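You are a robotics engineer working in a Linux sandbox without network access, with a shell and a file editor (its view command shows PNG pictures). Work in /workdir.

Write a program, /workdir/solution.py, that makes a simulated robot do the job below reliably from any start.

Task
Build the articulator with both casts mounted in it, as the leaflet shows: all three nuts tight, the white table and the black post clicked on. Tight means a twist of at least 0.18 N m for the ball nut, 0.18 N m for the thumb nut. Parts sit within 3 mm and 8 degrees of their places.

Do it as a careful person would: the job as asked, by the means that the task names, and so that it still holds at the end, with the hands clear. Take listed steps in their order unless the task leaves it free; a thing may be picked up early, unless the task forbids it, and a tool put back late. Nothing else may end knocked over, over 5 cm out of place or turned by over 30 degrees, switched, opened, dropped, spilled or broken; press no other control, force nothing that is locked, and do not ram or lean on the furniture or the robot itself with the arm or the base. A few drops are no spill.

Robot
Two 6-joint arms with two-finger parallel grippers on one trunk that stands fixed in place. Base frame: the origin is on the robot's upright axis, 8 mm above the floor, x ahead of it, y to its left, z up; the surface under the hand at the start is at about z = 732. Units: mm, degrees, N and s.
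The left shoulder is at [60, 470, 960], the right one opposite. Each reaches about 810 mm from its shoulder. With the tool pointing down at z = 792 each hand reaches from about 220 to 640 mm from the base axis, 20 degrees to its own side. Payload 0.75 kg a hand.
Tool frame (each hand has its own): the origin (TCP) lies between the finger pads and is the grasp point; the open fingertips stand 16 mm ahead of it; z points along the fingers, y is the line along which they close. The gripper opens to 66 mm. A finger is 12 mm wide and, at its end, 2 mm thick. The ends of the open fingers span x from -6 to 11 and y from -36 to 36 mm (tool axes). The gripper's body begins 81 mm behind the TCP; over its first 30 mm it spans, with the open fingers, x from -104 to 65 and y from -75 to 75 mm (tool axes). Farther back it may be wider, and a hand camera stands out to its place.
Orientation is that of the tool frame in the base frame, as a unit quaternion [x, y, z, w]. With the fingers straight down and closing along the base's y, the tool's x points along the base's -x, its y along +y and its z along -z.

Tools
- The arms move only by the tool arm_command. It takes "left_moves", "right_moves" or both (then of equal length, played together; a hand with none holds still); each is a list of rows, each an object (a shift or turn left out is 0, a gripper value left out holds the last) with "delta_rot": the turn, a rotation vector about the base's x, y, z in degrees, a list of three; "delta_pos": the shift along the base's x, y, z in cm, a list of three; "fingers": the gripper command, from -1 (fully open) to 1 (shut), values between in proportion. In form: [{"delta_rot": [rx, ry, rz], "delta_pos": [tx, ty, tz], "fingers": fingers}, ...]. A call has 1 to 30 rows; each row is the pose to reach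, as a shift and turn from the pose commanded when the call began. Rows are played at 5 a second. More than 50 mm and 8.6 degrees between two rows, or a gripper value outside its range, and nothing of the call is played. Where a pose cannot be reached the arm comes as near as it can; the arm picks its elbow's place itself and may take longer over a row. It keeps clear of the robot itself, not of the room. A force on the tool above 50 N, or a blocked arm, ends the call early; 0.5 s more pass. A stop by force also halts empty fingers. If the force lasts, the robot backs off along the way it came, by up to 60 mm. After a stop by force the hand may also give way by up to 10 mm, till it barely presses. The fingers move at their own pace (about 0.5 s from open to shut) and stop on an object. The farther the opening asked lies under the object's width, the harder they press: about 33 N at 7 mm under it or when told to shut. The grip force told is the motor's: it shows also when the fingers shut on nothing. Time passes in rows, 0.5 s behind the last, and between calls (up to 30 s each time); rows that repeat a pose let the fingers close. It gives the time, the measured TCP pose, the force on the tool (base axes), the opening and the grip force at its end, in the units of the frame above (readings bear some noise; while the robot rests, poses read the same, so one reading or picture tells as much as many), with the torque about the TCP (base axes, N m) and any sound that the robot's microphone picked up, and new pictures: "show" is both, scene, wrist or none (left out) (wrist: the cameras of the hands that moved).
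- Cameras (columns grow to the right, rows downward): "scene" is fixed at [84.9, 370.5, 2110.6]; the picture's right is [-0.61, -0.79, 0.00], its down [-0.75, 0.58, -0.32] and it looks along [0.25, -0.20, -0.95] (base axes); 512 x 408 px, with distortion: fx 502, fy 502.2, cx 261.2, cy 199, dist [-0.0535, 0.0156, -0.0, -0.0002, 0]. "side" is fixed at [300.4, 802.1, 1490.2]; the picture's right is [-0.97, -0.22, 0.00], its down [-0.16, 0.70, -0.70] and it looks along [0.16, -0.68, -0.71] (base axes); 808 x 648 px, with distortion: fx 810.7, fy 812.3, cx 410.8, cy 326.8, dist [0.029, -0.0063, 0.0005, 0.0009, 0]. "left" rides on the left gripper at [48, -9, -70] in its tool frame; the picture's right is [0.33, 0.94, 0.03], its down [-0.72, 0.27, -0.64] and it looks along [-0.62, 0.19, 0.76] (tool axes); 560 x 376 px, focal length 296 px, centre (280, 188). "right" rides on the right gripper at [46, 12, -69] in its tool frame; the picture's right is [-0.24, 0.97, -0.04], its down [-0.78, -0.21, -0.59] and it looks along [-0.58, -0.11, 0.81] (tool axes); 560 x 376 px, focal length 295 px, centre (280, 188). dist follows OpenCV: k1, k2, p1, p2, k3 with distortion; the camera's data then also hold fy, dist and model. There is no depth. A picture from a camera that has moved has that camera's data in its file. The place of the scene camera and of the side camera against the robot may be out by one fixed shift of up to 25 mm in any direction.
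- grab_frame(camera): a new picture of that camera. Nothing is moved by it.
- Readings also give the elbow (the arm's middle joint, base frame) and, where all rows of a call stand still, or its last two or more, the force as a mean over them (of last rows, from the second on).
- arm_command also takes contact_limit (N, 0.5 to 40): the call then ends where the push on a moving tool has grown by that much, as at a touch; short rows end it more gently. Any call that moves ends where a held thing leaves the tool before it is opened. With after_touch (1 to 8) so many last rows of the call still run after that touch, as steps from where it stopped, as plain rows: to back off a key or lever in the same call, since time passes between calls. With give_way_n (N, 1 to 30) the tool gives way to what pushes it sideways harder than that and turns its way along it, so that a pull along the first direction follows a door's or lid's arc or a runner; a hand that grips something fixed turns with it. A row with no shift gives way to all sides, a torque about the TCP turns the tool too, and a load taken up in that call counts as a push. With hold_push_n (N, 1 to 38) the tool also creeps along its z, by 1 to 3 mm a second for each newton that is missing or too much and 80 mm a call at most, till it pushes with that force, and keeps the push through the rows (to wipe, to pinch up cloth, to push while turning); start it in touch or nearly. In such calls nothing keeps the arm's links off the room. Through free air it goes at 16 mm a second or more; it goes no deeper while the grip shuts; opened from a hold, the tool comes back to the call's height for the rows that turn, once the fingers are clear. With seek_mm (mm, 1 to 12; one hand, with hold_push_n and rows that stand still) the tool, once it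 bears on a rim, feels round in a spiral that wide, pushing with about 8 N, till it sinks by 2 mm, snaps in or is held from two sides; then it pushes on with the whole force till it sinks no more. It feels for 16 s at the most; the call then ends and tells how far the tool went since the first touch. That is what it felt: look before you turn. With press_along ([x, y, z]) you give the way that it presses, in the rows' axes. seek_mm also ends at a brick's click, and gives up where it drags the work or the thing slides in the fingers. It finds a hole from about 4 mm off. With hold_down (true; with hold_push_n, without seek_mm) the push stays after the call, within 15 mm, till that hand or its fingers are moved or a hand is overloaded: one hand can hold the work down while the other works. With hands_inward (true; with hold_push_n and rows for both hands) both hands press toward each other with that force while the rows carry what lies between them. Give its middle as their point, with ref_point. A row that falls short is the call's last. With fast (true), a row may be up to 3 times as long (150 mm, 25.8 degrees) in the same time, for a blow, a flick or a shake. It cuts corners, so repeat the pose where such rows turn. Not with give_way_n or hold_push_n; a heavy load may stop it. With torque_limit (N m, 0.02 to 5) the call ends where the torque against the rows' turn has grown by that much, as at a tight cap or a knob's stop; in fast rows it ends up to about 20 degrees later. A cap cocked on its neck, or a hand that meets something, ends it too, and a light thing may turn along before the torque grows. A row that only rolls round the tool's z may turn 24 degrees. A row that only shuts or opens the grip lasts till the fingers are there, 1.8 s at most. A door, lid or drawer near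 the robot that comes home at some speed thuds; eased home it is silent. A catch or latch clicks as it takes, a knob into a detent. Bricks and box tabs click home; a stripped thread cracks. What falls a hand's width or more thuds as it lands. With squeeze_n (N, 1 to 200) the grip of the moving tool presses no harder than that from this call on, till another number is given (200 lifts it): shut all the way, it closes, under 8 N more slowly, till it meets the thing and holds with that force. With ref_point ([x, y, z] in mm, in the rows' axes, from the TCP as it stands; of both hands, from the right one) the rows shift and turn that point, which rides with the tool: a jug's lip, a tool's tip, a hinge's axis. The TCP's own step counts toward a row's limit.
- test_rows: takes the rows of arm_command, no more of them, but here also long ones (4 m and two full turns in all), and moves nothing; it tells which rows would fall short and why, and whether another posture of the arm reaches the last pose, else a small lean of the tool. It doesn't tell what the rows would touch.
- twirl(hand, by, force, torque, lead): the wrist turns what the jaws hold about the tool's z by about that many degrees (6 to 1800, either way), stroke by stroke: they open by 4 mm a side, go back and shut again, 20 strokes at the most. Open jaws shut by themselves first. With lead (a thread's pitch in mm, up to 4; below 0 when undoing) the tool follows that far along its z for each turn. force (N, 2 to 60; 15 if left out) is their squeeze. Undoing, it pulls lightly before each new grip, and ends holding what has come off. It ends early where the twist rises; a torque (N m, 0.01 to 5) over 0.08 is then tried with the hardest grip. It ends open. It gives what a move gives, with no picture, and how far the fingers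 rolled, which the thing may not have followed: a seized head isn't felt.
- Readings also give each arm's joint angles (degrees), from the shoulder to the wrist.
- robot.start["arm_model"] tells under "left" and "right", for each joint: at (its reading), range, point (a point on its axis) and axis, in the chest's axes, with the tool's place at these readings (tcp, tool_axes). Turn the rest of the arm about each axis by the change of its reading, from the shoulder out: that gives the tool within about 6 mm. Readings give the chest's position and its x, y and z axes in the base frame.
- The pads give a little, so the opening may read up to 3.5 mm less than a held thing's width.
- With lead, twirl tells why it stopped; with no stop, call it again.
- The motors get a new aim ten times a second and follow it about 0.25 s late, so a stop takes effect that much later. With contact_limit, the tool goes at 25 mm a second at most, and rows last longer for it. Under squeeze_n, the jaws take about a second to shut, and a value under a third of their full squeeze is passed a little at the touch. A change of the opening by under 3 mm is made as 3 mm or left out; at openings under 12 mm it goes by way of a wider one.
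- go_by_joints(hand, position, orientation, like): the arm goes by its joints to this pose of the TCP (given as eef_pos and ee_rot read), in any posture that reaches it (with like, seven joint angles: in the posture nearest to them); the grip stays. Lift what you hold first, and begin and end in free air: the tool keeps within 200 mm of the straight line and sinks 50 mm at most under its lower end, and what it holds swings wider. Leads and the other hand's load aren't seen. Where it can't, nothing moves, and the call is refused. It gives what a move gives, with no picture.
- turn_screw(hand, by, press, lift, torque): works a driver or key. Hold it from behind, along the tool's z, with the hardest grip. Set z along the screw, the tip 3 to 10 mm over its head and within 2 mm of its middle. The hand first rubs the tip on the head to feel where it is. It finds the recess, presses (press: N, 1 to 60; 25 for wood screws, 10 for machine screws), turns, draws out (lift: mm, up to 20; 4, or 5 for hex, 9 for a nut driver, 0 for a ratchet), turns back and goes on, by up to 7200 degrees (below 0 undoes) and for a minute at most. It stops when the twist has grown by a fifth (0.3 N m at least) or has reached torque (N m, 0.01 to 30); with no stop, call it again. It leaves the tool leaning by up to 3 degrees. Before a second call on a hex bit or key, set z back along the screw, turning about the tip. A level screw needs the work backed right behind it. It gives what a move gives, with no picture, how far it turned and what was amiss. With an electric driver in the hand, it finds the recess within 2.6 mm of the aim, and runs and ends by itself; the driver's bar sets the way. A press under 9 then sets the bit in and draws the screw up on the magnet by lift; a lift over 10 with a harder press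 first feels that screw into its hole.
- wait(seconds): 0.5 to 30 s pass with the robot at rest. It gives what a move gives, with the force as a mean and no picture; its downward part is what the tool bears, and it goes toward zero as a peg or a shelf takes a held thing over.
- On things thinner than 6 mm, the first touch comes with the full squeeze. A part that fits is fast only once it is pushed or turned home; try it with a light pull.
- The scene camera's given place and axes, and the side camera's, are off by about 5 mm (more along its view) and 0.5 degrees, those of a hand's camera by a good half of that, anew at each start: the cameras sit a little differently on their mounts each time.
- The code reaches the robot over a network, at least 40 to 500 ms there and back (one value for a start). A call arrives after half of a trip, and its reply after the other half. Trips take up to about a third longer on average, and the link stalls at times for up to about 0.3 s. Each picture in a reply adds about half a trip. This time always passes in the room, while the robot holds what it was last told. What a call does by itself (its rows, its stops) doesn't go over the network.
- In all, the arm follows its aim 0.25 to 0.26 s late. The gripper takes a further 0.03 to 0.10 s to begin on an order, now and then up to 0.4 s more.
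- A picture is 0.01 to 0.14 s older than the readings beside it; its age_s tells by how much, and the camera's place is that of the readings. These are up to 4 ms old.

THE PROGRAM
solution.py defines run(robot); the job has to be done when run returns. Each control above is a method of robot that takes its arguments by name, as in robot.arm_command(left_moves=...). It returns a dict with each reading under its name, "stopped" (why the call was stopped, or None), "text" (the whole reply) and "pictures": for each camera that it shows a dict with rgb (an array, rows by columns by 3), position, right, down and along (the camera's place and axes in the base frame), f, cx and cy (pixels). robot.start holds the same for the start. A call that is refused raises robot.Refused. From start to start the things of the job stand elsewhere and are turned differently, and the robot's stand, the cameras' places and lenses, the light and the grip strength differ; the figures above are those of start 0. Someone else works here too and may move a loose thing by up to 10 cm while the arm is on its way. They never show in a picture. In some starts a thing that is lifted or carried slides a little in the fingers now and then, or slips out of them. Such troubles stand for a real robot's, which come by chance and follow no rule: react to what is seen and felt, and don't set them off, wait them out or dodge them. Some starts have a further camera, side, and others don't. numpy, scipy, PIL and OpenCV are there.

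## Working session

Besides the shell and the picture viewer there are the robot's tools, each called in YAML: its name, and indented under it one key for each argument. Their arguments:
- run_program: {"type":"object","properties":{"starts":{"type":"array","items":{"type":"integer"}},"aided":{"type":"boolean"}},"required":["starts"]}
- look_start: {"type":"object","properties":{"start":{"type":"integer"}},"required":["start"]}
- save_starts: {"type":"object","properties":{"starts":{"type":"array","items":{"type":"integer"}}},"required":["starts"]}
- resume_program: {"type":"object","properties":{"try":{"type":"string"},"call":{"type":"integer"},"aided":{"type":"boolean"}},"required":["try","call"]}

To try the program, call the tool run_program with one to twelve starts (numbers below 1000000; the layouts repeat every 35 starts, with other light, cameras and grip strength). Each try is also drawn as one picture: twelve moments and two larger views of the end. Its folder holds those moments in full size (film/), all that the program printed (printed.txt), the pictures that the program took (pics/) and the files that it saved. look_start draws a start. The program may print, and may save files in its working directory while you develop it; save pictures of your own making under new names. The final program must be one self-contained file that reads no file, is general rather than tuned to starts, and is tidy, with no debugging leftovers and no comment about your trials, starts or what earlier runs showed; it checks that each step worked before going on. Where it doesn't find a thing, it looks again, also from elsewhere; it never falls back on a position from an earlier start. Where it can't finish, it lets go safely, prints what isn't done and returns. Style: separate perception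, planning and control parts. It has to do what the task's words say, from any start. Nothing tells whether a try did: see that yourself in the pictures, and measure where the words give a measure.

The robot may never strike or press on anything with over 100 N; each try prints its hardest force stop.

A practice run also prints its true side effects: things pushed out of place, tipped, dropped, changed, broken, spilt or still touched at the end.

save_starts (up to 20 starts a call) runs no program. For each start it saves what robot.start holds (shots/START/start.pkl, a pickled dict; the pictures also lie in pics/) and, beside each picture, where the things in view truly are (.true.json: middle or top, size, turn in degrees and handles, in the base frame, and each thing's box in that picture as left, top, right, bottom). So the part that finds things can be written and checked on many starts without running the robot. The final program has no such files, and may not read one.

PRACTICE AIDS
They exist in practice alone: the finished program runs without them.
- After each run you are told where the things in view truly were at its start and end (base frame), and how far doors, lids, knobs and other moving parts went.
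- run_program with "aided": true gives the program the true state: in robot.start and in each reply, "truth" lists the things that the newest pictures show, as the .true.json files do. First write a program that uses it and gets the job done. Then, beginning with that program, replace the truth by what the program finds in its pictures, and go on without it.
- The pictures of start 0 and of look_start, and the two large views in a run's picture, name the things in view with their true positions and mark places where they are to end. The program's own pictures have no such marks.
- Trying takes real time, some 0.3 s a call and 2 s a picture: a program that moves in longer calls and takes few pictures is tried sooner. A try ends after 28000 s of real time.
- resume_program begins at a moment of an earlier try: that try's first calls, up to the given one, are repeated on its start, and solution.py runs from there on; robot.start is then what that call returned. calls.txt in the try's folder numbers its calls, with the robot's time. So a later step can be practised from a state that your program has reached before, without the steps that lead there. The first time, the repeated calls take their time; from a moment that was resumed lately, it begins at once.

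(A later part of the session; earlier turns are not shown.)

```bash
cd /workdir && wc -l src/*.py && cat src/0_head.py src/1_geometry.py src/2_shapes.py
```

```text
    20 src/0_head.py
   244 src/1_geometry.py
   167 src/2_shapes.py
   178 src/3_fit.py
   127 src/4_belief.py
   234 src/5_world.py
   229 src/6_find.py
   456 src/7_plan.py
   208 src/8_control.py
   495 src/9_skills.py
  2358 total
"""Builds the dental articulator with a two-armed robot.

Geometry    rigid motions, the arms' kinematics and the shapes of the parts and the gripper
Perception  finds the parts in the hand cameras' pictures and calibrates the arms on them
Planning    picks the place to build at, and a hand and a grasp for each part
Control     moves the soft arms precisely, and grips, sets down, presses and tightens
Job         the leaflet's steps, each one checked before the next begins

Lengths are in mm, forces in N; joint angles, yaws and leans are in degrees, twists in radians.
"""
from dataclasses import dataclass
from functools import cache
from itertools import product

import cv2
import numpy as np
from scipy.linalg import block_diag
from scipy.spatial import ConvexHull
from scipy.spatial.transform import Rotation


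# ======================================================================================
# Geometry
# ======================================================================================

UP = np.array([0.0, 0.0, 1.0])


def rot_x(angle):
    c, s = np.cos(np.radians(angle)), np.sin(np.radians(angle))
    return np.array([[1, 0, 0], [0, c, -s], [0, s, c]])


def rot_y(angle):
    c, s = np.cos(np.radians(angle)), np.sin(np.radians(angle))
    return np.array([[c, 0, s], [0, 1, 0], [-s, 0, c]])


def rot_z(angle):
    c, s = np.cos(np.radians(angle)), np.sin(np.radians(angle))
    return np.array([[c, -s, 0], [s, c, 0], [0, 0, 1]])


def pose(rotation=None, position=(0, 0, 0)):
    result = np.eye(4)
    if rotation is not None:
        result[:3, :3] = rotation
    result[:3, 3] = position
    return result


def shift(x=0.0, y=0.0, z=0.0):
    return pose(None, (x, y, z))


def invert(place):
    return np.linalg.inv(place)


def carry(place, points):
    return points @ place[:3, :3].T + place[:3, 3]


def from_twist(twist):
    return pose(cv2.Rodrigues(np.array(twist[3:], float))[0], twist[:3])


def to_twist(place):
    return np.concatenate([place[:3, 3], Rotation.from_matrix(place[:3, :3]).as_rotvec()])


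def adjoint(place):
    """Turns a small motion given in the axes of `place` into the same motion in its parent's."""
    x, y, z = place[:3, 3]
    result = np.zeros((6, 6))
    result[:3, :3] = result[3:, 3:] = place[:3, :3]
    result[:3, 3:] = np.array([[0, -z, y], [z, 0, -x], [-y, x, 0]]) @ place[:3, :3]
    return result


def spread(lengths, angles):
    """Standard deviations of a twist, from millimetres and degrees."""
    return np.concatenate([np.ones(3) * lengths, np.ones(3) * np.radians(angles)])


def unit(vectors):
    return vectors / np.maximum(np.linalg.norm(vectors, axis=-1, keepdims=True), 1e-9)


def heading(vector):
    return np.degrees(np.arctan2(vector[1], vector[0]))


def wrap(angle, period=360.0):
    return (angle + period / 2) % period - period / 2


def angle_between(a, b):
    return np.degrees(np.arccos(np.clip(unit(a) @ unit(b), -1, 1)))


# ---- Arm kinematics: waist, shoulder, elbow, forearm roll, wrist pitch, tool roll ----

SHOULDER = {"left": np.array([60.0, 470.0, 960.0]), "right": np.array([60.0, -470.0, 960.0])}
UPPER_ARM = np.array([59.55, 0.0, 300.0])
FOREARM = 300.0
WRIST_TO_TOOL = 199.8
JOINT_STOPS = np.array([[-150, -80, 20, -150, 8, -173], [150, 69.5, 172, 150, 125, 173]])


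def chain(side, joints):
    """The tool's pose, and a point on each joint's axis with that axis."""
    waist = rot_z(joints[0])
    fore = waist @ rot_y(joints[1] + joints[2])
    rolled = fore @ rot_z(joints[3])
    tool = rolled @ rot_y(joints[4]) @ rot_z(joints[5])
    shoulder = SHOULDER[side]
    elbow = shoulder + waist @ rot_y(joints[1]) @ UPPER_ARM
    wrist = elbow + FOREARM * fore[:, 2]
    points = np.array([shoulder, shoulder, elbow, wrist, wrist, wrist])
    axes = np.array([UP, waist[:, 1], waist[:, 1], fore[:, 2], rolled[:, 1], tool[:, 2]])
    return pose(tool, wrist + WRIST_TO_TOOL * tool[:, 2]), points, axes


def forward(side, joints):
    return chain(side, joints)[0]


def inverse(side, tools):
    """The joint angles that give tool poses with the elbow up. Beyond its length the arm is stretched."""
    x, y, z = np.moveaxis(tools[..., :3, 3] - WRIST_TO_TOOL * tools[..., :3, 2] - SHOULDER[side], -1, 0)
    upper, kink = np.linalg.norm(UPPER_ARM), np.arctan2(UPPER_ARM[0], UPPER_ARM[2])
    span = np.clip(np.sqrt(x * x + y * y + z * z), 50, upper + FOREARM - 0.01)
    waist = np.arctan2(y, x)
    shoulder = np.arctan2(np.hypot(x, y), z) - np.arccos((upper ** 2 + span ** 2 - FOREARM ** 2) / (2 * upper * span)) - kink
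    elbow = np.arccos((span ** 2 - upper ** 2 - FOREARM ** 2) / (2 * upper * FOREARM)) + kink
    ahead, left, up = np.moveaxis(tools[..., :3, :3], (-2, -1), (0, 1))
    ahead, left = np.cos(waist) * ahead + np.sin(waist) * left, np.cos(waist) * left - np.sin(waist) * ahead
    dip = shoulder + elbow
    ahead, up = np.cos(dip) * ahead - np.sin(dip) * up, np.sin(dip) * ahead + np.cos(dip) * up
    return np.degrees(np.stack([waist, shoulder, elbow, np.arctan2(left[2], ahead[2]),
                                np.arccos(np.clip(up[2], -1, 1)), np.arctan2(up[1], -up[0])], axis=-1))


def pointing_down(yaw, lean=0.0):
    """A tool that closes level, its camera on the side away from `yaw` and its fingers leaning toward it."""
    return rot_z(yaw) @ rot_y(180 - lean)


# ---- Shapes ----

class Solid:
    """A convex body. `outline` and `crease` tell how well its contour and its inner edges show."""

    def __init__(self, *layers, outline=1.0, crease=0.0):
        self.corners = np.vstack(layers)
        self.outline, self.crease = outline, crease
        self.hull = ConvexHull(self.corners)
        self.planes = np.unique(self.hull.equations.round(5), axis=0)
        self.centre = (self.corners.min(0) + self.corners.max(0)) / 2
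        self.radius = np.linalg.norm(self.corners - self.centre, axis=1).max()

    def edges(self):
        """Both ends of each edge and the normals of the two faces that meet there."""
        face, corner = np.nonzero(self.hull.neighbors > np.arange(len(self.hull.neighbors))[:, None])
        first, second = self.hull.equations[face, :3], self.hull.equations[self.hull.neighbors[face, corner], :3]
        ends = [self.corners[self.hull.simplices[face, (corner + k) % 3]] for k in (1, 2)]
        bent = np.sum(first * second, axis=1) < 0.9999
        return ends[0][bent], ends[1][bent], first[bent], second[bent]

    def distance(self, points):
        """How far the points lie outside the body at least; negative inside it."""
        return (points @ self.planes[:, :3].T + self.planes[:, 3]).max(axis=1)

    def hides(self, points, eye, margin):
        rays = eye - points
        along = np.clip(np.sum((self.centre - points) * rays, axis=1) / np.sum(rays * rays, axis=1), 0, 1)
        hidden = np.linalg.norm(points + along[:, None] * rays - self.centre, axis=1) < self.radius + margin
        if hidden.any():
            height = points[hidden] @ self.planes[:, :3].T + self.planes[:, 3] - margin
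            slope = rays[hidden] @ self.planes[:, :3].T + 1e-9
            crossing = -height / slope
            hidden[hidden] = (np.where(slope < 0, crossing, 0).max(axis=1)
                              < np.where(slope > 0, crossing, 1).min(axis=1))
        return hidden


class Mark:
    """A closed line that shows on a level face, such as the rim of a hole."""

    def __init__(self, corners, crease=1.0, facing=UP):
        self.corners, self.facing = corners, facing
        self.outline, self.crease = 0.0, crease

    def edges(self):
        normals = np.tile(self.facing, (len(self.corners), 1))
        return self.corners, np.roll(self.corners, 1, axis=0), normals, normals


class Shape:
    """Convex bodies and marks, with sample points along all their edges."""

    STEP = 2.0

    def __init__(self, pieces):
        self.solids = [piece for piece in pieces if isinstance(piece, Solid)]
        self.corners = np.vstack([solid.corners for solid in self.solids])
        self.bounds = self.corners.min(0), self.corners.max(0)
        self.centre = sum(self.bounds) / 2
        self.radius = np.linalg.norm(self.corners - self.centre, axis=1).max()
        self.height = self.corners[:, 2].max()
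        samples = [np.concatenate(column) for column in zip(*map(self.sample, pieces))]
        self.points, self.steps, self.first, self.second, self.outline, self.crease = samples

    def sample(self, piece):
        starts, ends, first, second = piece.edges()
        counts = np.ceil(np.linalg.norm(ends - starts, axis=1) / self.STEP).astype(int)
        edge = np.repeat(np.arange(len(counts)), counts)
        steps = ((ends - starts) / counts[:, None])[edge]
        points = starts[edge] + steps * (np.arange(len(edge)) - (np.cumsum(counts) - counts)[edge] + 0.5)[:, None]
        sharp = (np.sum(first * second, axis=1) < 0.75) | isinstance(piece, Mark)
        bare = np.ones(len(points), bool)
        for other in self.solids:
            if other is not piece and isinstance(piece, Solid):
                bare &= other.distance(points) > 0.02
        columns = points, steps, first[edge], second[edge], np.full(len(edge), piece.outline), piece.crease * sharp[edge]
        return [column[bare] for column in columns]

    def weights_from(self, eye):
        """How well each edge sample shows from a point, but for what stands before it."""
        rays = eye - self.points
        first, second = np.sum(rays * self.first, axis=1) > 0, np.sum(rays * self.second, axis=1) > 0
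        return np.where(first != second, self.outline, self.crease * first)


def ring(radius, z, x=0.0, y=0.0, count=24):
    angles = np.linspace(0, 2 * np.pi, count, endpoint=False)
    radius = radius * (1 + (np.pi / count) ** 2 / 3)
    return np.column_stack([x + radius * np.cos(angles), y + radius * np.sin(angles), np.full(count, z)])


def drum(radius, bottom, top, x=0.0, y=0.0, count=24, **looks):
    return Solid(ring(radius, bottom, x, y, count), ring(radius, top, x, y, count), **looks)


def oblong(half, near, far, z, corner=0.0):
    """A rectangle from -half to half in x and from near to far in y, with rounded corners."""
    points = []
    for k, (x, y) in enumerate([(half - corner, far - corner), (corner - half, far - corner),
                                (corner - half, near + corner), (half - corner, near + corner)]):
        angles = np.radians(90 * k + np.linspace(0, 90, 5 if corner else 1))
        points += [(x + corner * np.cos(a), y + corner * np.sin(a), z) for a in angles]
    return np.array(points)


def slab(half, near, far, bottom, top, corner=0.0, **looks):
    return Solid(oblong(half, near, far, bottom, corner), oblong(half, near, far, top, corner), **looks)


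def mirrored(half_outline, z, size=1.0):
    """A level outline from its half at positive x."""
    half = size * np.array(half_outline, float)
    return np.column_stack([np.vstack([half, half[::-1] * (-1, 1)]), np.full(2 * len(half), z)])


# Each part's axes are those it has in the finished articulator: z up, x along the cross bar, the nose
# toward -y. Its origin lies under its middle. The kit's common size factor is measured at run time.

FOOT = 1.0  # a chamfered bottom edge shows this far above the underside


def frame_shape(rod=(53.4, 54.4, 3.6, 97.7), height=13.3, bar=(67.6, 15.1, 7.4), stem=(20.9, -73.2, 10.8), disc=29.9,
                peg=(18.4, 2.5, 17.0), stud=(-54.6, 2.7, 19.6)):
    pieces = [slab(bar[0], rod[1] - bar[1], rod[1] + bar[1], FOOT, height, bar[2], crease=0.1),
              slab(stem[0], stem[1], rod[1], FOOT, height, stem[2], crease=0.1),
              drum(disc, FOOT, height, count=48, crease=0.1),
              drum(stud[1], height, stud[2], 0, stud[0], count=10, outline=0.4)]
    for side in (-1, 1):
        pieces += [drum(rod[2], height, rod[3], side * rod[0], rod[1], count=12, outline=0.3),
                   drum(peg[1], height, peg[2], side * peg[0], count=10, outline=0.4)]
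    return pieces


def puck(radius, bottom, rim, face, top, count=24, outline=1.0, shown=(0.3, 0.3)):
    """A drum with a chamfer from its rim up to its face. `shown` tells how well those two edges show."""
    return [Solid(ring(radius, bottom, count=count), ring(radius, rim, count=count), ring(face, top, count=count), outline=outline),
            Mark(ring(radius, rim, count=count), shown[0]), Mark(ring(face, top, count=count), shown[1])]


def column_shape(radius=9.5, rim=64.0, face=9.0, height=64.6, bore=4.1):
    return [*puck(radius, FOOT, rim, face, height, outline=0.3, shown=(0.2, 0.7)), Mark(ring(bore, height), 3.0)]


def cross_bar_shape(half=64.9, width=10.7, rim=8.3, bevel=0.34, height=9.4, corner=7.8, hole_x=53.0, hole=4.3):
    face = oblong(half - bevel, bevel - width, width - bevel, height, corner - bevel)
    return [Solid(oblong(half, -width, width, FOOT, corner), oblong(half, -width, width, rim, corner), face, outline=0.3),
            Mark(face), Mark(ring(hole, height, -hole_x), 1.5), Mark(ring(hole, height, hole_x), 1.5)]


def ball_nut_shape(radius=12.2, rim=9.5, face=12.0, height=9.8, collar=(8.5, 11.5), neck=(2.6, 15.0),
                   ball=(5.5, 20.5)):
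    belts = [ring(ball[0] * np.cos(a), ball[1] + ball[0] * np.sin(a), count=14) for a in np.radians(range(-50, 81, 26))]
    return [*puck(radius, FOOT, rim, face, height), Solid(*belts, outline=0.5),
            Solid(ring(collar[0], height), ring(*collar), ring(*neck), outline=0.2, crease=0.2)]


def key_shape(base, key):
    return Solid(oblong(key[0] + 1.5, -key[1] - 1.5, key[1] + 1.5, base),
                 oblong(key[0], -key[1], key[1], base + key[2]), outline=0.5, crease=0.2)


def black_plate_shape(radius=25.9, rim=9.0, face=25.4, height=9.7, key=(8.6, 4.7, 5.7), hole_x=18.2, hole=3.1):
    return [*puck(radius, FOOT, rim, face, height, 40), key_shape(height, key),
            Mark(ring(hole, height, -hole_x), 3.0), Mark(ring(hole, height, hole_x), 3.0)]


def red_plate_shape(radius=26.0, height=8.9, screw=(2.7, 27.1), peg=(17.8, 2.1, 14.4)):
    pieces = [drum(radius, FOOT, height, count=40, crease=0.4), drum(screw[0], height, screw[1], count=12, outline=0.6)]
    for y in (-peg[0], peg[0]):
        pieces += [drum(peg[1], height, peg[2], 0, y, 10, outline=2.0), Mark(ring(peg[1], height, 0, y, 10))]
    return pieces


def teeth_shape(arch, gum, crown, widths):
    line = mirrored(arch, 0)
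    return [Solid(*[ring(width, z, x, y, 8) for x, y, _ in pair for width, z in zip(widths, (gum, crown))], outline=0.15)
            for pair in zip(line, line[1:])]


def yellow_cast_shape(edge=((29.7, 23.8), (32.8, 17.4), (30.5, 1.19), (21.5, -14.4), (6.7, -23.6)), foot=24.3,
                      body=(11.5, 22.9), arch=((24.2, 16.4), (21.9, 2.3), (13.8, -9.2), (4.4, -16.0)), top=35.8,
                      widths=(7.2, 3.3)):
    return [Solid(ring(foot, FOOT), mirrored(edge, body[0], 0.95), outline=0.4),
            Solid(mirrored(edge, body[0]), mirrored(edge, body[1]), crease=0.1), *teeth_shape(arch, body[1], top, widths)]


def blue_cast_shape(edge=((30.1, 23.3), (32.7, 17.2), (30.3, 1.11), (21.1, -14.5), (6.5, -23.4)), head=(24.0, 36.2),
                    body=(12.5, 24.7), inset=0.97, key=(8.7, 4.9, 5.7),
                    arch=((25.4, 17.0), (22.0, 1.8), (14.5, -10.3), (5.1, -16.1)), widths=(5.6, 2.3)):
    return [Solid(ring(*head, count=32), mirrored(edge, body[1], inset)), key_shape(head[1], key),
            Mark(ring(*head, count=32), 0.3), Mark(mirrored(edge, body[1], inset), 0.5),
            Solid(mirrored(edge, body[0]), mirrored(edge, body[1]), outline=0.5), *teeth_shape(arch, body[0], FOOT, widths)]


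def wax_shape(edge=((28.0, 23.6), (32.1, 18.3), (29.8, 1.9), (21.0, -13.3), (6.5, -22.4)), height=8.5, inset=0.93):
    return [Solid(mirrored(edge, 0.5), mirrored(edge, height), crease=0.1), Mark(mirrored(edge, height, inset), 0.1)]


def upper_arm_shape(bar=(66.5, 12.5, 12.9, 8.6), hinge=(53.1, 54.1, 8.7, 14.5), stem=(13.5, -66.3, 9.5, 8.9),
                    peg_y=17.4, hole=3.3, pin_y=-54.1, stud=(1.9, 20.8)):
    pieces = [slab(bar[0], hinge[1] - bar[1], hinge[1] + bar[1], FOOT, bar[2], bar[3], crease=0.2),
              slab(stem[0], stem[1], hinge[1], FOOT, stem[2], stem[3], crease=0.2),
              drum(stud[0], bar[2], stud[1], 0, hinge[1], 10, outline=0.4)]
    pieces += [Mark(ring(hinge[2], hinge[3], side * hinge[0], hinge[1])) for side in (-1, 1)]
    return pieces + [Mark(ring(hole, stem[2], 0, y, 16), 0.7) for y in (-peg_y, 0, peg_y, pin_y)]


def table_shape(radius=14.4, rim=11.6, face=14.0, height=12.4):
    return puck(radius, FOOT, rim, face, height, outline=0.5, shown=(0.3, 0.6))


def thumb_nut_shape(radius=12.2, collar=4.0, rim=13.9, face=12.0, height=14.3, bore=3.1):
    return [*puck(radius, collar, rim, face, height), drum(7.0, 0, collar, outline=0), Mark(ring(bore, height), 2.0)]


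def post_shape(radius=6.4, shoulder=26.6, tip=4.2, height=29.6):
    return [Solid(ring(radius, 0), ring(radius, shoulder), ring(tip, height)), Mark(ring(3.0, 0), 0.5, -UP)]


def pin_shape(tip=(0.9, 5.5), shaft=2.8, radius=7.1, neck=93.9, rim=107.9, face=6.4, height=109.2):
    return [Solid(ring(tip[0], 0, count=12), ring(shaft, tip[1], count=12), outline=3.0),
            drum(shaft, tip[1], neck, count=12, outline=0.3), *puck(radius, neck, rim, face, height, outline=0.5, shown=(0.5, 1.0))]


def block(half_x, half_y, bottom, top, x=0.0, y=0.0, **looks):
    return Solid(*[oblong(half_x, -half_y, half_y, z) + (x, y, 0) for z in (bottom, top)], **looks)


def stand_shape(plate=(40.4, 96.6, 8.4), holder=(19.3, -71.6, 10.6, 10.7, 42.9),
                pegs=((19.3, -13.2, 2.0, 14.5), (19.6, 33.1, 2.8, 23.5), (19.4, 73.7, 2.8, 23.5))):
    return [block(plate[0], plate[1], 0, plate[2], crease=0.1),
            block(holder[2], holder[3], plate[2], holder[4], *holder[:2], outline=0.6, crease=0.2),
            *[drum(radius, plate[2], top, x, y, 8, outline=0.3) for x, y, radius, top in pegs]]


def finger_shape(side):
    """The finger on one side of y, with the tip of its pad at y = 0."""
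    flip = np.array([1.0, side, 1.0])
    end = flip * [(x, y, 17.0) for x in (-1.8, 8.2) for y in (0.1, 1.7)]
    waist = flip * [(-13.2, 3.2, -16), (11.8, 3.2, -16), (-9.0, 16.0, -16), (14.9, 16.0, -16)]
    heel = flip * [(-23.6, 6, -45), (-15, 31, -45), (20, 6, -45), (20, 31, -45), *product((-26, 12), (8, 25), (-80,))]
    knuckle = flip * [(x, y, z) for x, z, _ in ring(12.7, 0, 12.1, -46.8, 12) for y in (6.6, 29.0)]
    return [Solid(end, waist), Solid(waist, heel, outline=0), Solid(knuckle, outline=0)]


FINGERS = {side: Shape(finger_shape(side)) for side in (-1, 1)}
FINGERTIP = np.array([3.2, 0.0, 17.0])
FULL_OPENING = 66.0


class Kind:
    """What the parts of one sort have in common.

    It looks the same after a turn of `period` about z, or after any turn if that is 0. `tints` are its
    colours, or those of its `patch` where only a patch of it stands out."""

    def __init__(self, name, pieces, period, tints, patch=None):
        self.name, self.shape, self.period, self.tints = name, Shape(pieces), period, tints.split()
        self.patch = Shape([patch]) if patch else self.shape


def twins(kind):
    """The turns about its z that leave a part as it is."""
    return np.array([pose(rot_z(yaw)) for yaw in range(0, 360, kind.period or 15)])


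FRAME = Kind("frame", frame_shape(), 360, "navy")
COLUMN = Kind("column", column_shape(), 0, "hole", drum(3.4, 64.0, 64.6))
CROSS_BAR = Kind("cross bar", cross_bar_shape(), 180, "steel white")
BALL_NUT = Kind("ball nut", ball_nut_shape(), 0, "gold yellow")
BLACK_PLATE = Kind("black plate", black_plate_shape(), 180, "black")
TABLE = Kind("white table", table_shape(), 0, "white steel floor")
YELLOW_CAST = Kind("yellow cast", yellow_cast_shape(), 360, "gold yellow")
WAX = Kind("wax bite", wax_shape(), 360, "pink")
BLUE_CAST = Kind("blue cast", blue_cast_shape(), 360, "white steel floor sky")
RED_PLATE = Kind("red plate", red_plate_shape(), 180, "red")
ARM = Kind("upper arm", upper_arm_shape(), 360, "navy sky")
THUMB_NUT = Kind("thumb nut", thumb_nut_shape(), 0, "black")
POST = Kind("black post", post_shape(), 0, "black")
PIN = Kind("incisal pin", pin_shape(), 0, "steel white", drum(6.5, 107.8, 108.4))
STAND = Kind("pin stand", stand_shape(), 360, "teal")
```

```bash
cd /workdir && cat src/3_fit.py src/4_belief.py
```

```text
# ======================================================================================
# Perception
# ======================================================================================

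# Colours as lightness, redness and yellowness relative to the bench's, each with its spread.
TINTS = {"bench": ((-0.05, 0.0, 0.0), (0.25, 0.035, 0.035)), "shade": ((-0.55, 0.0, 0.0), (0.2, 0.04, 0.04)),
         "floor": ((-0.1, 0.2, 0.06), (0.35, 0.05, 0.07)), "teal": ((-0.55, -0.55, -0.36), (0.4, 0.17, 0.12)),
         "navy": ((-0.64, -0.11, -0.4), (0.25, 0.09, 0.12)), "sky": ((-0.1, -0.1, -0.2), (0.25, 0.08, 0.07)),
         "black": ((-1.15, 0.09, -0.03), (0.28, 0.06, 0.055)), "steel": ((0.0, 0.1, -0.045), (0.3, 0.045, 0.035)),
         "white": ((0.42, 0.11, 0.0), (0.22, 0.05, 0.05)), "gold": ((-0.4, 0.33, 0.9), (0.5, 0.14, 0.35)),
         "yellow": ((-0.02, 0.24, 0.48), (0.25, 0.08, 0.16)), "red": ((-0.6, 1.15, 0.57), (0.27, 0.28, 0.28)),
         "pink": ((-0.05, 0.73, 0.2), (0.2, 0.14, 0.14))}


def colour_of(rgb):
    red, green, blue = np.moveaxis(np.log(rgb + 10), -1, 0)
    return np.stack([(red + green + blue) / 3, red - green, (red + green) / 2 - blue], axis=-1)


class View:
    """One picture of a hand camera, prepared for finding edges and colours."""

    def __init__(self, picture):
        self.image = cv2.GaussianBlur(np.asarray(picture["rgb"], np.float32), (0, 0), 0.6)
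        self.focal = picture["f"]
        self.centre = np.array([picture["cx"], picture["cy"]]) - 0.5
        self.size = np.array(self.image.shape[1::-1])
        tones = np.log(cv2.GaussianBlur(self.image, (0, 0), 0.7) + 25)
        across, down = (cv2.Sobel(tones, -1, *order, scale=0.125) for order in ((1, 0), (0, 1)))
        xx, xy, yy = (cv2.transform(a * b, np.ones((1, 3))) for a, b in ((across, across), (across, down), (down, down)))
        self.grain = cv2.merge([xx - yy, 2 * xy]) / (xx + yy + 0.05 ** 2)[..., None]
        self.soft_grain = cv2.GaussianBlur(self.grain, (0, 0), 1.6)
        self.tints = None

    def tint(self, names, bench_colour):
        """How likely each pixel has one of these tints. A hole is a small spot darker than its rim."""
        if self.tints is None:
            colours = colour_of(self.image) - bench_colour
            odds = [(1 + cv2.transform((colours - np.float32(mean)) ** 2, 1 / np.square([width])) / 6) ** -5
                    for mean, width in TINTS.values()]
            self.tints = dict(zip(TINTS, np.uint8(255 * np.array(odds) / (sum(odds) + 0.003))))
            rims = cv2.morphologyEx(colours[..., 0], cv2.MORPH_CLOSE, np.ones((21, 21)))
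            self.tints["hole"] = np.uint8(255 * np.clip(1.6 * (rims - colours[..., 0]) - 0.3, 0, 1))
        return sum(self.tints[name] / np.float32(255) for name in names)

    def silhouette(self, shape, place, behind=None):
        """The pixels of a shape's solids, or of those alone that hide one of the points `behind`."""
        mask, back = np.zeros(self.image.shape[:2], np.uint8), invert(place)
        for solid in shape.solids:
            corners = carry(place, solid.corners)
            if corners[:, 2].max() > 10 and (behind is None or solid.hides(carry(back, behind), back[:3, 3], 0.0).any()):
                cv2.fillConvexPoly(mask, cv2.convexHull(np.int32(8 * self.project(corners))), 1, shift=3)
        return mask

    def project(self, points):
        return self.focal * points[..., :2] / np.maximum(points[..., 2:], 1.0) + self.centre

    def contains(self, pixels, margin=3):
        return np.all((pixels > margin) & (pixels < self.size - 1 - margin), axis=-1)

    @staticmethod
    def read(layer, pixels):
        return cv2.remap(layer, pixels.astype(np.float32), None, cv2.INTER_LINEAR, borderMode=cv2.BORDER_REPLICATE)


def hidden(points, screens):
    """Which points (camera axes) lie behind one of the screens, each a shape, its place and a margin."""
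    result = np.zeros(len(points), bool)
    for shape, place, margin in screens:
        back = invert(place)
        local = carry(back, points)
        for solid in shape.solids:
            result |= solid.hides(local, back[:3, 3], margin)
    return result


class Contour:
    """The edge samples of a shape that show in a view, and how they move when the shape does."""

    def __init__(self, view, shape, place, scale, screens=()):
        sized = place @ np.diag([scale, scale, scale, 1.0])
        weights = shape.weights_from(invert(place)[:3, 3] / scale)
        index = np.flatnonzero(weights)
        points = carry(sized, shape.points[index])
        bare = ~hidden(points, [(shape, sized, -0.05)])
        index, points = index[bare], points[bare]
        worth = weights[index] * np.linalg.norm(shape.steps[index], axis=1)
        shown = (points[:, 2] > 20) & view.contains(view.project(points))
        shown[shown] = ~hidden(points[shown], screens)
        self.share = worth[shown].sum() / max(worth.sum(), 1e-9)
        self.view, self.index, self.kinds = view, index[shown], weights[index[shown]]
        self.points, self.steps = scale * shape.points[self.index], scale * shape.steps[self.index]
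        self.move_to(place)

    def move_to(self, place):
        seen = carry(place, self.points)
        self.pixels = self.view.project(seen)
        lens = np.zeros((len(seen), 2, 3))
        lens[:, 0, 0] = lens[:, 1, 1] = 1
        lens[:, :, 2] = -seen[:, :2] / seen[:, 2:]
        by_shift = (self.view.focal / seen[:, 2])[:, None, None] * lens @ place[:3, :3]
        self.motion = np.concatenate([by_shift, np.cross(self.points[:, None], by_shift)], axis=2)
        steps = np.einsum("nij,nj->ni", by_shift, self.steps)
        self.weights = self.kinds * np.linalg.norm(steps, axis=1)
        self.tangents = unit(steps)
        self.normals = self.tangents[:, ::-1] * (1, -1)

    def search(self, covariance, random):
        """The likely twist that lays the contour best on the picture's edges, and its score."""
        pick = np.searchsorted(np.cumsum(self.weights), (np.arange(110) + 0.5) / 110 * self.weights.sum())
        x, y = self.normals[pick].T
        wanted = (np.column_stack([x * x - y * y, 2 * x * y]).ravel() / len(pick)).astype(np.float32)
        root = np.linalg.cholesky(covariance + 1e-10 * np.eye(6))
        ways, reach, axes = np.linalg.svd(self.motion[pick].reshape(-1, 6) @ root, full_matrices=False)
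        ways, reach = (ways * reach).T, reach / np.sqrt(len(pick))
        count = int(np.clip(3 * np.prod(np.maximum(1, 1.6 * reach)), 30, 5000))
        tries = random.uniform(-2.7, 2.7, (count, 6)) * np.minimum(1, reach)
        tries[0] = 0
        for layer, keep, step in ((self.view.soft_grain, 12, 1.2), (self.view.grain, 5, 0.6), (self.view.grain, 1, 0.0)):
            pixels = self.pixels[pick] + (tries @ ways).reshape(len(tries), -1, 2)
            scores = self.view.read(layer, pixels).reshape(len(tries), -1) @ wanted - 0.004 * np.sum(tries ** 2, axis=1)
            best = tries[np.argsort(-scores)[:keep]]
            jitter = random.normal(size=(40, len(best), 6)) * np.minimum(step / (reach + 1e-9), reach)
            tries = np.vstack([best, *(best + jitter)])
        return root @ axes.T @ best[0], scores.max()

    def measure(self, window):
        """The distance from each sample to the nearest clear edge across it, and how clear that edge is."""
        offsets = np.arange(-5.0, 5.01, 0.5)
        line = self.pixels[:, None] + offsets[:, None] * self.normals[:, None]
        colours = sum(self.view.read(self.view.image, line + k * self.tangents[:, None]) for k in (-1, 0, 1)) / 3
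        slopes = np.linalg.norm(colours[:, 3:] - colours[:, :-3], axis=2) / 1.5
        middle, offsets = slopes[:, 1:-1], offsets[1:-4] + 0.75
        contrast = middle / (colours.mean(axis=(1, 2))[:, None] + 25)
        peaks = (middle >= slopes[:, :-2]) & (middle > slopes[:, 2:])
        rows = np.arange(len(line))
        best = np.argmax(peaks * contrast / (contrast + 0.1) * np.exp(-0.5 * (offsets / window) ** 2), axis=1)
        before, top, after = slopes[rows, best], slopes[rows, best + 1], slopes[rows, best + 2]
        gaps = offsets[best] + 0.25 * np.clip((after - before) / np.maximum(2 * top - before - after, 1e-6), -1, 1)
        contrast = contrast[rows, best] * peaks[rows, best]
        return gaps, contrast ** 2 / (contrast ** 2 + 0.04 ** 2)


@dataclass
class Fit:
    """A shape's place in a camera's axes, as one picture shows it."""

    place: np.ndarray
    information: np.ndarray
    pull: np.ndarray
    quality: float
    share: float


def fit_shape(view, shape, place, covariance, scale, screens, random):
    """Lays a shape's edges on the picture's, starting from a place that is known to within `covariance`."""
    contour = Contour(view, shape, place, scale, screens)
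    if contour.weights.sum() < 15:
        return None
    twist = contour.search(covariance, random)[0]
    found = place @ from_twist(twist)
    if np.abs(contour.motion @ twist).max() > 3:
        contour = Contour(view, shape, found, scale, screens)
        if contour.weights.sum() < 15:
            return None
    prior = np.linalg.inv(covariance + 1e-10 * np.eye(6))
    for window in (2.0, 1.4, 1.0, 0.8):
        contour.move_to(found)
        gaps, clear = contour.measure(window + 0.4)
        agree = clear / (1 + (gaps / window) ** 2) ** 2
        slopes = np.einsum("ni,nij->nj", contour.normals, contour.motion)
        weighted = slopes.T * contour.weights * agree * 0.5
        information, pull = weighted @ slopes, weighted @ gaps
        twist = to_twist(invert(place) @ found)
        found = found @ from_twist(np.linalg.solve(information + prior, pull - prior @ twist))
    return Fit(found, information, pull + information @ twist, np.average(agree, weights=contour.weights), contour.share)


class Belief:
    """A Kalman filter over the kit's size and a tree of frames: arms, cameras, bench and parts."""

    def __init__(self):
        self.scale = 1.0
        self.covariance = np.array([[0.025 ** 2]])
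        self.links = []

    def enrol(self, link, deviations):
        first = len(self.covariance)
        self.covariance = block_diag(self.covariance, np.diag(np.square(deviations)))
        self.links.append(link)
        return slice(first, len(self.covariance))

    def snapshot(self):
        return self.scale, self.covariance.copy(), [dict(vars(link)) for link in self.links]

    def restore(self, snapshot):
        self.scale, self.covariance = snapshot[0], snapshot[1].copy()
        for link, state in zip(self.links, snapshot[2]):
            vars(link).update(state)

    def loosen(self, link, deviations, about=np.eye(4)):
        """Allows for a frame having moved, along and about the axes of a place in it."""
        ways = adjoint(about) * deviations
        self.covariance[link.span, link.span] += ways @ ways.T

    def restart(self, link, parent, local, deviations, about=np.eye(4)):
        link.parent, link.local = parent, local
        self.covariance[link.span] = 0
        self.covariance[:, link.span] = 0
        self.loosen(link, deviations, about)

    def fade(self, link, memory, deviations):
        """Lets a small error that changes with the posture keep only a share of its value."""
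        link.local = from_twist(memory * to_twist(link.local))
        self.covariance[link.span] *= memory
        self.covariance[:, link.span] *= memory
        self.loosen(link, deviations * np.sqrt(1 - memory ** 2))

    def relation(self, base, link):
        """The place of one frame in another, and how its twist depends on the unknowns."""
        slopes = np.zeros((6, len(self.covariance)))
        place = link.place(slopes, 1)
        return invert(base.place(slopes, -1)) @ place, adjoint(invert(place)) @ slopes

    def appearance(self, camera, link):
        """Like relation, for a picture, in which a bigger part looks like a nearer one."""
        place, slopes = self.relation(camera, link)
        slopes[:3, 0] = -place[:3, 3] @ place[:3, :3]
        return place, slopes

    def doubt(self, slopes):
        return slopes @ self.covariance @ slopes.T

    def hand_over(self, link, parent):
        """From now on the frame moves with another parent."""
        link.local, slopes = self.relation(parent, link)
        link.parent = parent
        change = np.eye(len(self.covariance))
        change[link.span] = slopes
        self.covariance = change @ self.covariance @ change.T

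    def correct(self, slopes, information, pull):
        """Takes in a measurement, given as its information matrix and that matrix times its residual."""
        shared = self.covariance @ slopes.T
        gain = shared @ np.linalg.inv(np.eye(len(slopes)) + information @ slopes @ shared)
        self.covariance = self.covariance - gain @ information @ shared.T
        self.covariance = (self.covariance + self.covariance.T) / 2
        change = gain @ pull
        self.scale *= 1 + change[0]
        for link in self.links:
            link.nudge(change[link.span])

    def assume(self, base, link, place, deviations, about=np.eye(4)):
        """Takes in that a frame lies near a place in another."""
        believed, slopes = self.relation(base, link)
        information = np.diag(1 / np.square(deviations))
        self.correct(adjoint(invert(about)) @ slopes, information, information @ to_twist(invert(believed @ about) @ place @ about))


class Link:
    """A frame with an uncertain place in its parent's."""

    def __init__(self, belief, parent, local, deviations):
        self.parent, self.local = parent, local
        self.span = belief.enrol(self, deviations)

    def place(self, slopes=None, sign=1):
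        """The place in the base frame. Adds to `slopes` how it moves with the unknowns."""
        place = self.local if self.parent is None else self.parent.place(slopes, sign) @ self.local
        if slopes is not None:
            slopes[:, self.span] += sign * adjoint(place)
        return place

    def nudge(self, change):
        self.local = self.local @ from_twist(change)


class ArmLink:
    """A tool frame behind joints that read wrong by an offset, and by some play in the way they last turned."""

    OFFSET = (0.5, 0.5, 0.5, 2.0, 2.0, 2.3)
    PLAY = (0.05, 0.05, 0.05, 0.12, 0.12, 0.12)

    def __init__(self, belief, side):
        self.side = side
        self.stand = Link(belief, None, pose(None, SHOULDER[side]), spread(1.0, 0.15))
        self.joints, self.ways, self.errors = np.zeros(6), np.zeros(6), np.zeros(12)
        self.span = belief.enrol(self, self.OFFSET + self.PLAY)

    @property
    def misreading(self):
        return self.errors[:6] + self.errors[6:] * self.ways

    def place(self, slopes=None, sign=1):
        stand = self.stand.place(slopes, sign) @ pose(None, -SHOULDER[self.side])
        place, points, axes = chain(self.side, self.joints + self.misreading)
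        if slopes is not None:
            screws = np.radians(np.hstack([np.cross(points, axes), axes]).T)
            slopes[:, self.span] += sign * np.hstack([screws, screws * self.ways])
        return stand @ place

    def nudge(self, change):
        self.errors = self.errors + change
```

```bash
cd /workdir && cat src/5_world.py
```

```text
def tool_reading(reply, side):
    return pose(Rotation.from_quat(reply[f"{side}_ee_rot"]).as_matrix(), reply[f"{side}_eef_pos"])


def joint_reading(reply, side):
    """The joint angles, which are told to a tenth of a degree only, refined by the tool's told position."""
    joints = np.delete(np.array(reply[f"{side}_joint angles"], float), 2)
    if side == "left":
        joints *= (-1, 1, 1, -1, 1, -1)
    tool, points, axes = chain(side, joints)
    slopes = np.radians(np.cross(axes, tool[:3, 3] - points).T)
    return joints + slopes.T @ np.linalg.solve(slopes @ slopes.T + 10 * np.eye(3), reply[f"{side}_eef_pos"] - tool[:3, 3])


def camera_reading(picture):
    left, _, right = np.linalg.svd(np.array([picture["right"], picture["down"], picture["along"]], float).T)
    return pose(left @ right, picture["position"])


class Part(Link):
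    """A thing of the job, with its believed place."""

    def __init__(self, belief, kind):
        super().__init__(belief, None, np.eye(4), np.zeros(6))
        self.kind, self.shape, self.clicked_on = kind, kind.shape, False

    @property
    def known(self):
        return self.parent.known if isinstance(self.parent, Part) else self.parent is not None

    def lose(self):
        """From now on its place is unknown. It keeps the one where it was last."""
        self.local, self.parent = self.place(), None


@dataclass
class Shot:
    """A hand camera's picture with the posture it was taken in."""

    side: str
    view: View
    joints: np.ndarray
    ways: np.ndarray
    opening: float


class Hand:
    """Where one gripper and its camera truly are."""

    SLOP = spread(0.3, 0.07)

    def __init__(self, belief, side, start):
        self.belief, self.side = belief, side
        self.arm = ArmLink(belief, side)
        self.tool = Link(belief, self.arm, np.eye(4), self.SLOP)
        mount = invert(tool_reading(start, side)) @ camera_reading(start["pictures"][side])
        self.camera = Link(belief, self.tool, mount, spread((2.5, 2.5, 4.0), 0.3))
        self.opening, self.bench_colour = FULL_OPENING, None

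    def take_posture(self, joints, ways, opening):
        moved = np.abs((joints - self.arm.joints) / (20, 20, 30, 40, 40, 120)).sum()
        if moved:
            self.belief.fade(self.tool, 0.95 * np.exp(-moved), self.SLOP)
        self.arm.joints, self.arm.ways, self.opening = joints, ways, opening

    def joints_for(self, tool):
        """The joint readings at which the tool truly has this pose."""
        stand = self.arm.stand.place() @ pose(None, -SHOULDER[self.side])
        return inverse(self.side, invert(stand) @ tool @ invert(self.tool.local)) - self.arm.misreading

    def span(self, tool):
        """The way from the shoulder to the wrist."""
        return tool[:3, 3] - WRIST_TO_TOOL * tool[:3, 2] - self.arm.stand.local[:3, 3]

    def joints_near(self, tool, reach=602.0):
        """Like joints_for, but drawn in to a reach and kept off the joints' stops."""
        x, y, z = self.span(tool)
        inward = max(0.0, 1 - np.sqrt(reach ** 2 - z ** 2) / np.hypot(x, y))
        return np.clip(self.joints_for(shift(-inward * x, -inward * y) @ tool), *JOINT_STOPS)

    def tool_at(self, joints):
        return self.arm.stand.place() @ pose(None, -SHOULDER[self.side]) @ forward(self.side, joints + self.arm.misreading)

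    def finger_screens(self):
        return [(shape, invert(self.camera.local) @ shift(y=side * self.opening / 2), 0.7)
                for side, shape in FINGERS.items()]


KIT = (FRAME, RED_PLATE, YELLOW_CAST, WAX, ARM, STAND, PIN, BLACK_PLATE, BLUE_CAST, CROSS_BAR, BALL_NUT, BALL_NUT,
       TABLE, THUMB_NUT, POST, COLUMN, COLUMN)  # the most striking first


class World:
    """What is known of the bench, the parts and the hands."""

    def __init__(self, start):
        self.belief = Belief()
        self.random = np.random.default_rng(0)
        self.hands = {side: Hand(self.belief, side, start) for side in SHOULDER}
        self.bench = Link(self.belief, None, shift(z=738.0), spread((0, 0, 9.0), 0))
        self.kit = [Part(self.belief, kind) for kind in KIT]

    @property
    def parts(self):
        """The parts whose place is known."""
        return [part for part in self.kit if part.known]

    def part(self, kind):
        return next(part for part in self.kit if part.kind is kind)

    def riders(self, base):
        return [part for part in self.kit if part.parent is base]

    def load(self, side):
        """The part that a hand holds, if any."""
        return next(iter(self.riders(self.hands[side].tool)), None)

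    @property
    def scale(self):
        return self.belief.scale

    @property
    def bench_height(self):
        return self.bench.local[2, 3]

    def sized(self, place):
        return place @ np.diag([self.scale] * 3 + [1.0])

    def recall(self, shot):
        """Puts the hand that took a shot back into that posture, and returns it."""
        hand = self.hands[shot.side]
        hand.take_posture(shot.joints, shot.ways, shot.opening)
        return hand

    def absorb(self, camera, link, fit, centre, radius, blur=0.0009):
        """Corrects the belief by a fit, allowing for edges that show a little off their true place."""
        place, slopes = self.belief.appearance(camera, link)
        if not isinstance(link, Part):
            slopes[:, 0] = 0
        ray = centre - invert(place)[:3, 3]
        blur = blur * np.linalg.norm(ray)
        floor = block_diag(blur ** 2 * (np.eye(3) + np.outer(ray, ray) / radius ** 2), (1.5 * blur / radius) ** 2 * np.eye(3))
        about = adjoint(pose(None, centre))
        damping = np.linalg.inv(np.eye(6) + fit.information @ about @ floor @ about.T)
        self.belief.correct(slopes, damping @ fit.information, damping @ fit.pull)

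    def see_fingers(self, shot):
        """Finds the camera's seat on the hand from the fingers in its picture."""
        hand = self.recall(shot)
        both = Shape([Solid(solid.corners + (0, side * shot.opening / 2, 0), outline=solid.outline)
                      for side, shape in FINGERS.items() for solid in shape.solids])
        place, slopes = self.belief.relation(hand.camera, hand.tool)
        fit = fit_shape(shot.view, both, place, self.belief.doubt(slopes), 1.0, [], self.random)
        if fit and fit.quality > 0.55:
            self.absorb(hand.camera, hand.tool, fit, np.zeros(3), shot.opening / 2)
        return fit

    def screens(self, hand, part):
        back = invert(hand.camera.place())
        middle = carry(back @ part.place(), part.shape.centre)
        screens = hand.finger_screens()
        for other in self.parts:
            place = back @ self.sized(other.place())
            aside = np.linalg.norm(np.cross(carry(place, other.shape.centre), unit(middle)))
            if other is not part and aside < other.shape.radius + part.shape.radius:
                screens.append((other.shape, place, -0.3))
        return screens

    def match(self, shot, part, slack=spread(0.3, 0.3)):
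        """Fits a part to a shot near its believed place, without changing the belief."""
        hand = self.recall(shot)
        place, slopes = self.belief.appearance(hand.camera, part)
        middle = carry(place, part.shape.centre)
        if middle[2] < 30 or not shot.view.contains(shot.view.project(middle), -part.shape.radius * 250 / middle[2]):
            return None
        covariance = self.belief.doubt(slopes) + np.diag(slack ** 2)
        return fit_shape(shot.view, part.shape, place, covariance, self.scale, self.screens(hand, part), self.random)

    def likeness(self, shot, part, place):
        """How much more of a part's colours there is inside its outline than around it."""
        hand, view = self.hands[shot.side], shot.view
        inside = view.silhouette(part.kind.patch, self.sized(place))
        around = cv2.dilate(inside, np.ones((9, 9))) - cv2.dilate(inside, np.ones((3, 3)))
        screens = [screen[:2] for screen in self.screens(hand, part) if screen[0] is not STAND.shape]
        tint, shares = view.tint(part.kind.tints, hand.bench_colour), []
        for mask, behind in ((inside, carry(self.sized(place), part.kind.patch.corners)), (around, None)):
            shown = (mask > 0) & (sum(view.silhouette(*screen, behind) for screen in screens) == 0)
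            shares.append(tint[shown].sum() / max(shown.sum(), 0.3 * mask.sum(), 1))
        return shares[0] - shares[1]

    def see(self, shot, part, least_share=0.3, least_likeness=None):
        """Corrects the belief by what a shot shows of a part.

        Returns the evidence that the part is there: negative if it is missing, 0 if it cannot show."""
        fit = self.match(shot, part)
        if fit is None or fit.share < least_share:
            return 0.0
        evidence = fit.quality - 0.36
        if least_likeness is not None and part.kind is not PIN:
            likeness = self.likeness(shot, part, fit.place) - least_likeness
            evidence = min(evidence, likeness) if min(evidence, likeness) < 0 else evidence + 0.3 * likeness
        if evidence > 0:
            radius = self.scale * np.ptp(part.shape.corners[:, 0]) / 2
            self.absorb(self.hands[shot.side].camera, part, fit, self.scale * part.shape.centre, radius,
                        0.004 if part.kind is STAND else 0.0009)
        return fit.share * evidence

    def leeway(self, part):
        """How far a part may have moved unnoticed, along and about the axes of a place in it."""
        centre = self.scale * part.shape.centre
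        if part.parent is self.bench:
            return spread((5.0, 5.0, 0), (0, 0, 6.0)), pose(part.local[:3, :3].T, centre)
        if isinstance(part.parent, Part):
            return spread(2.5, 4.0), pose(None, centre)
        return spread((2.5, 0.3, 2.5), (3.0, 6.0, 2.0)), invert(part.local) @ pose(None, FINGERTIP)

    def watch(self, shot, part):
        """Like see, but it also follows a part that was pushed a little, or that slid or swung in the fingers."""
        least = (0.3, 0.1) if part.parent is self.bench and part.kind is not FRAME else (0.1, None)
        swings = (15, -15, 30, -30, 45, -45, 60, -60) if part.parent is self.recall(shot).tool and part.shape.radius > 25 else ()
        before, best, pads = self.belief.snapshot(), None, pose(None, FINGERTIP - 4 * UP)
        for share, swing in [(0.0, 0), (0.3, 0), (1.0, 0)] + [(1.0, swing) for swing in swings]:
            if swing and best[0] > 0.17:
                break
            part.local = pads @ pose(rot_y(swing)) @ invert(pads) @ part.local
            deviations, about = self.leeway(part)
            self.belief.loosen(part, share * deviations, about)
            evidence = self.see(shot, part, *least)
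            if not best or evidence > (1 + 0.16 * share) * max(best[0], 0) + (0.05 if swing else 0.015):
                best = evidence, self.belief.snapshot()
            self.belief.restore(before)
        self.belief.restore(best[1])
        return best[0]
```

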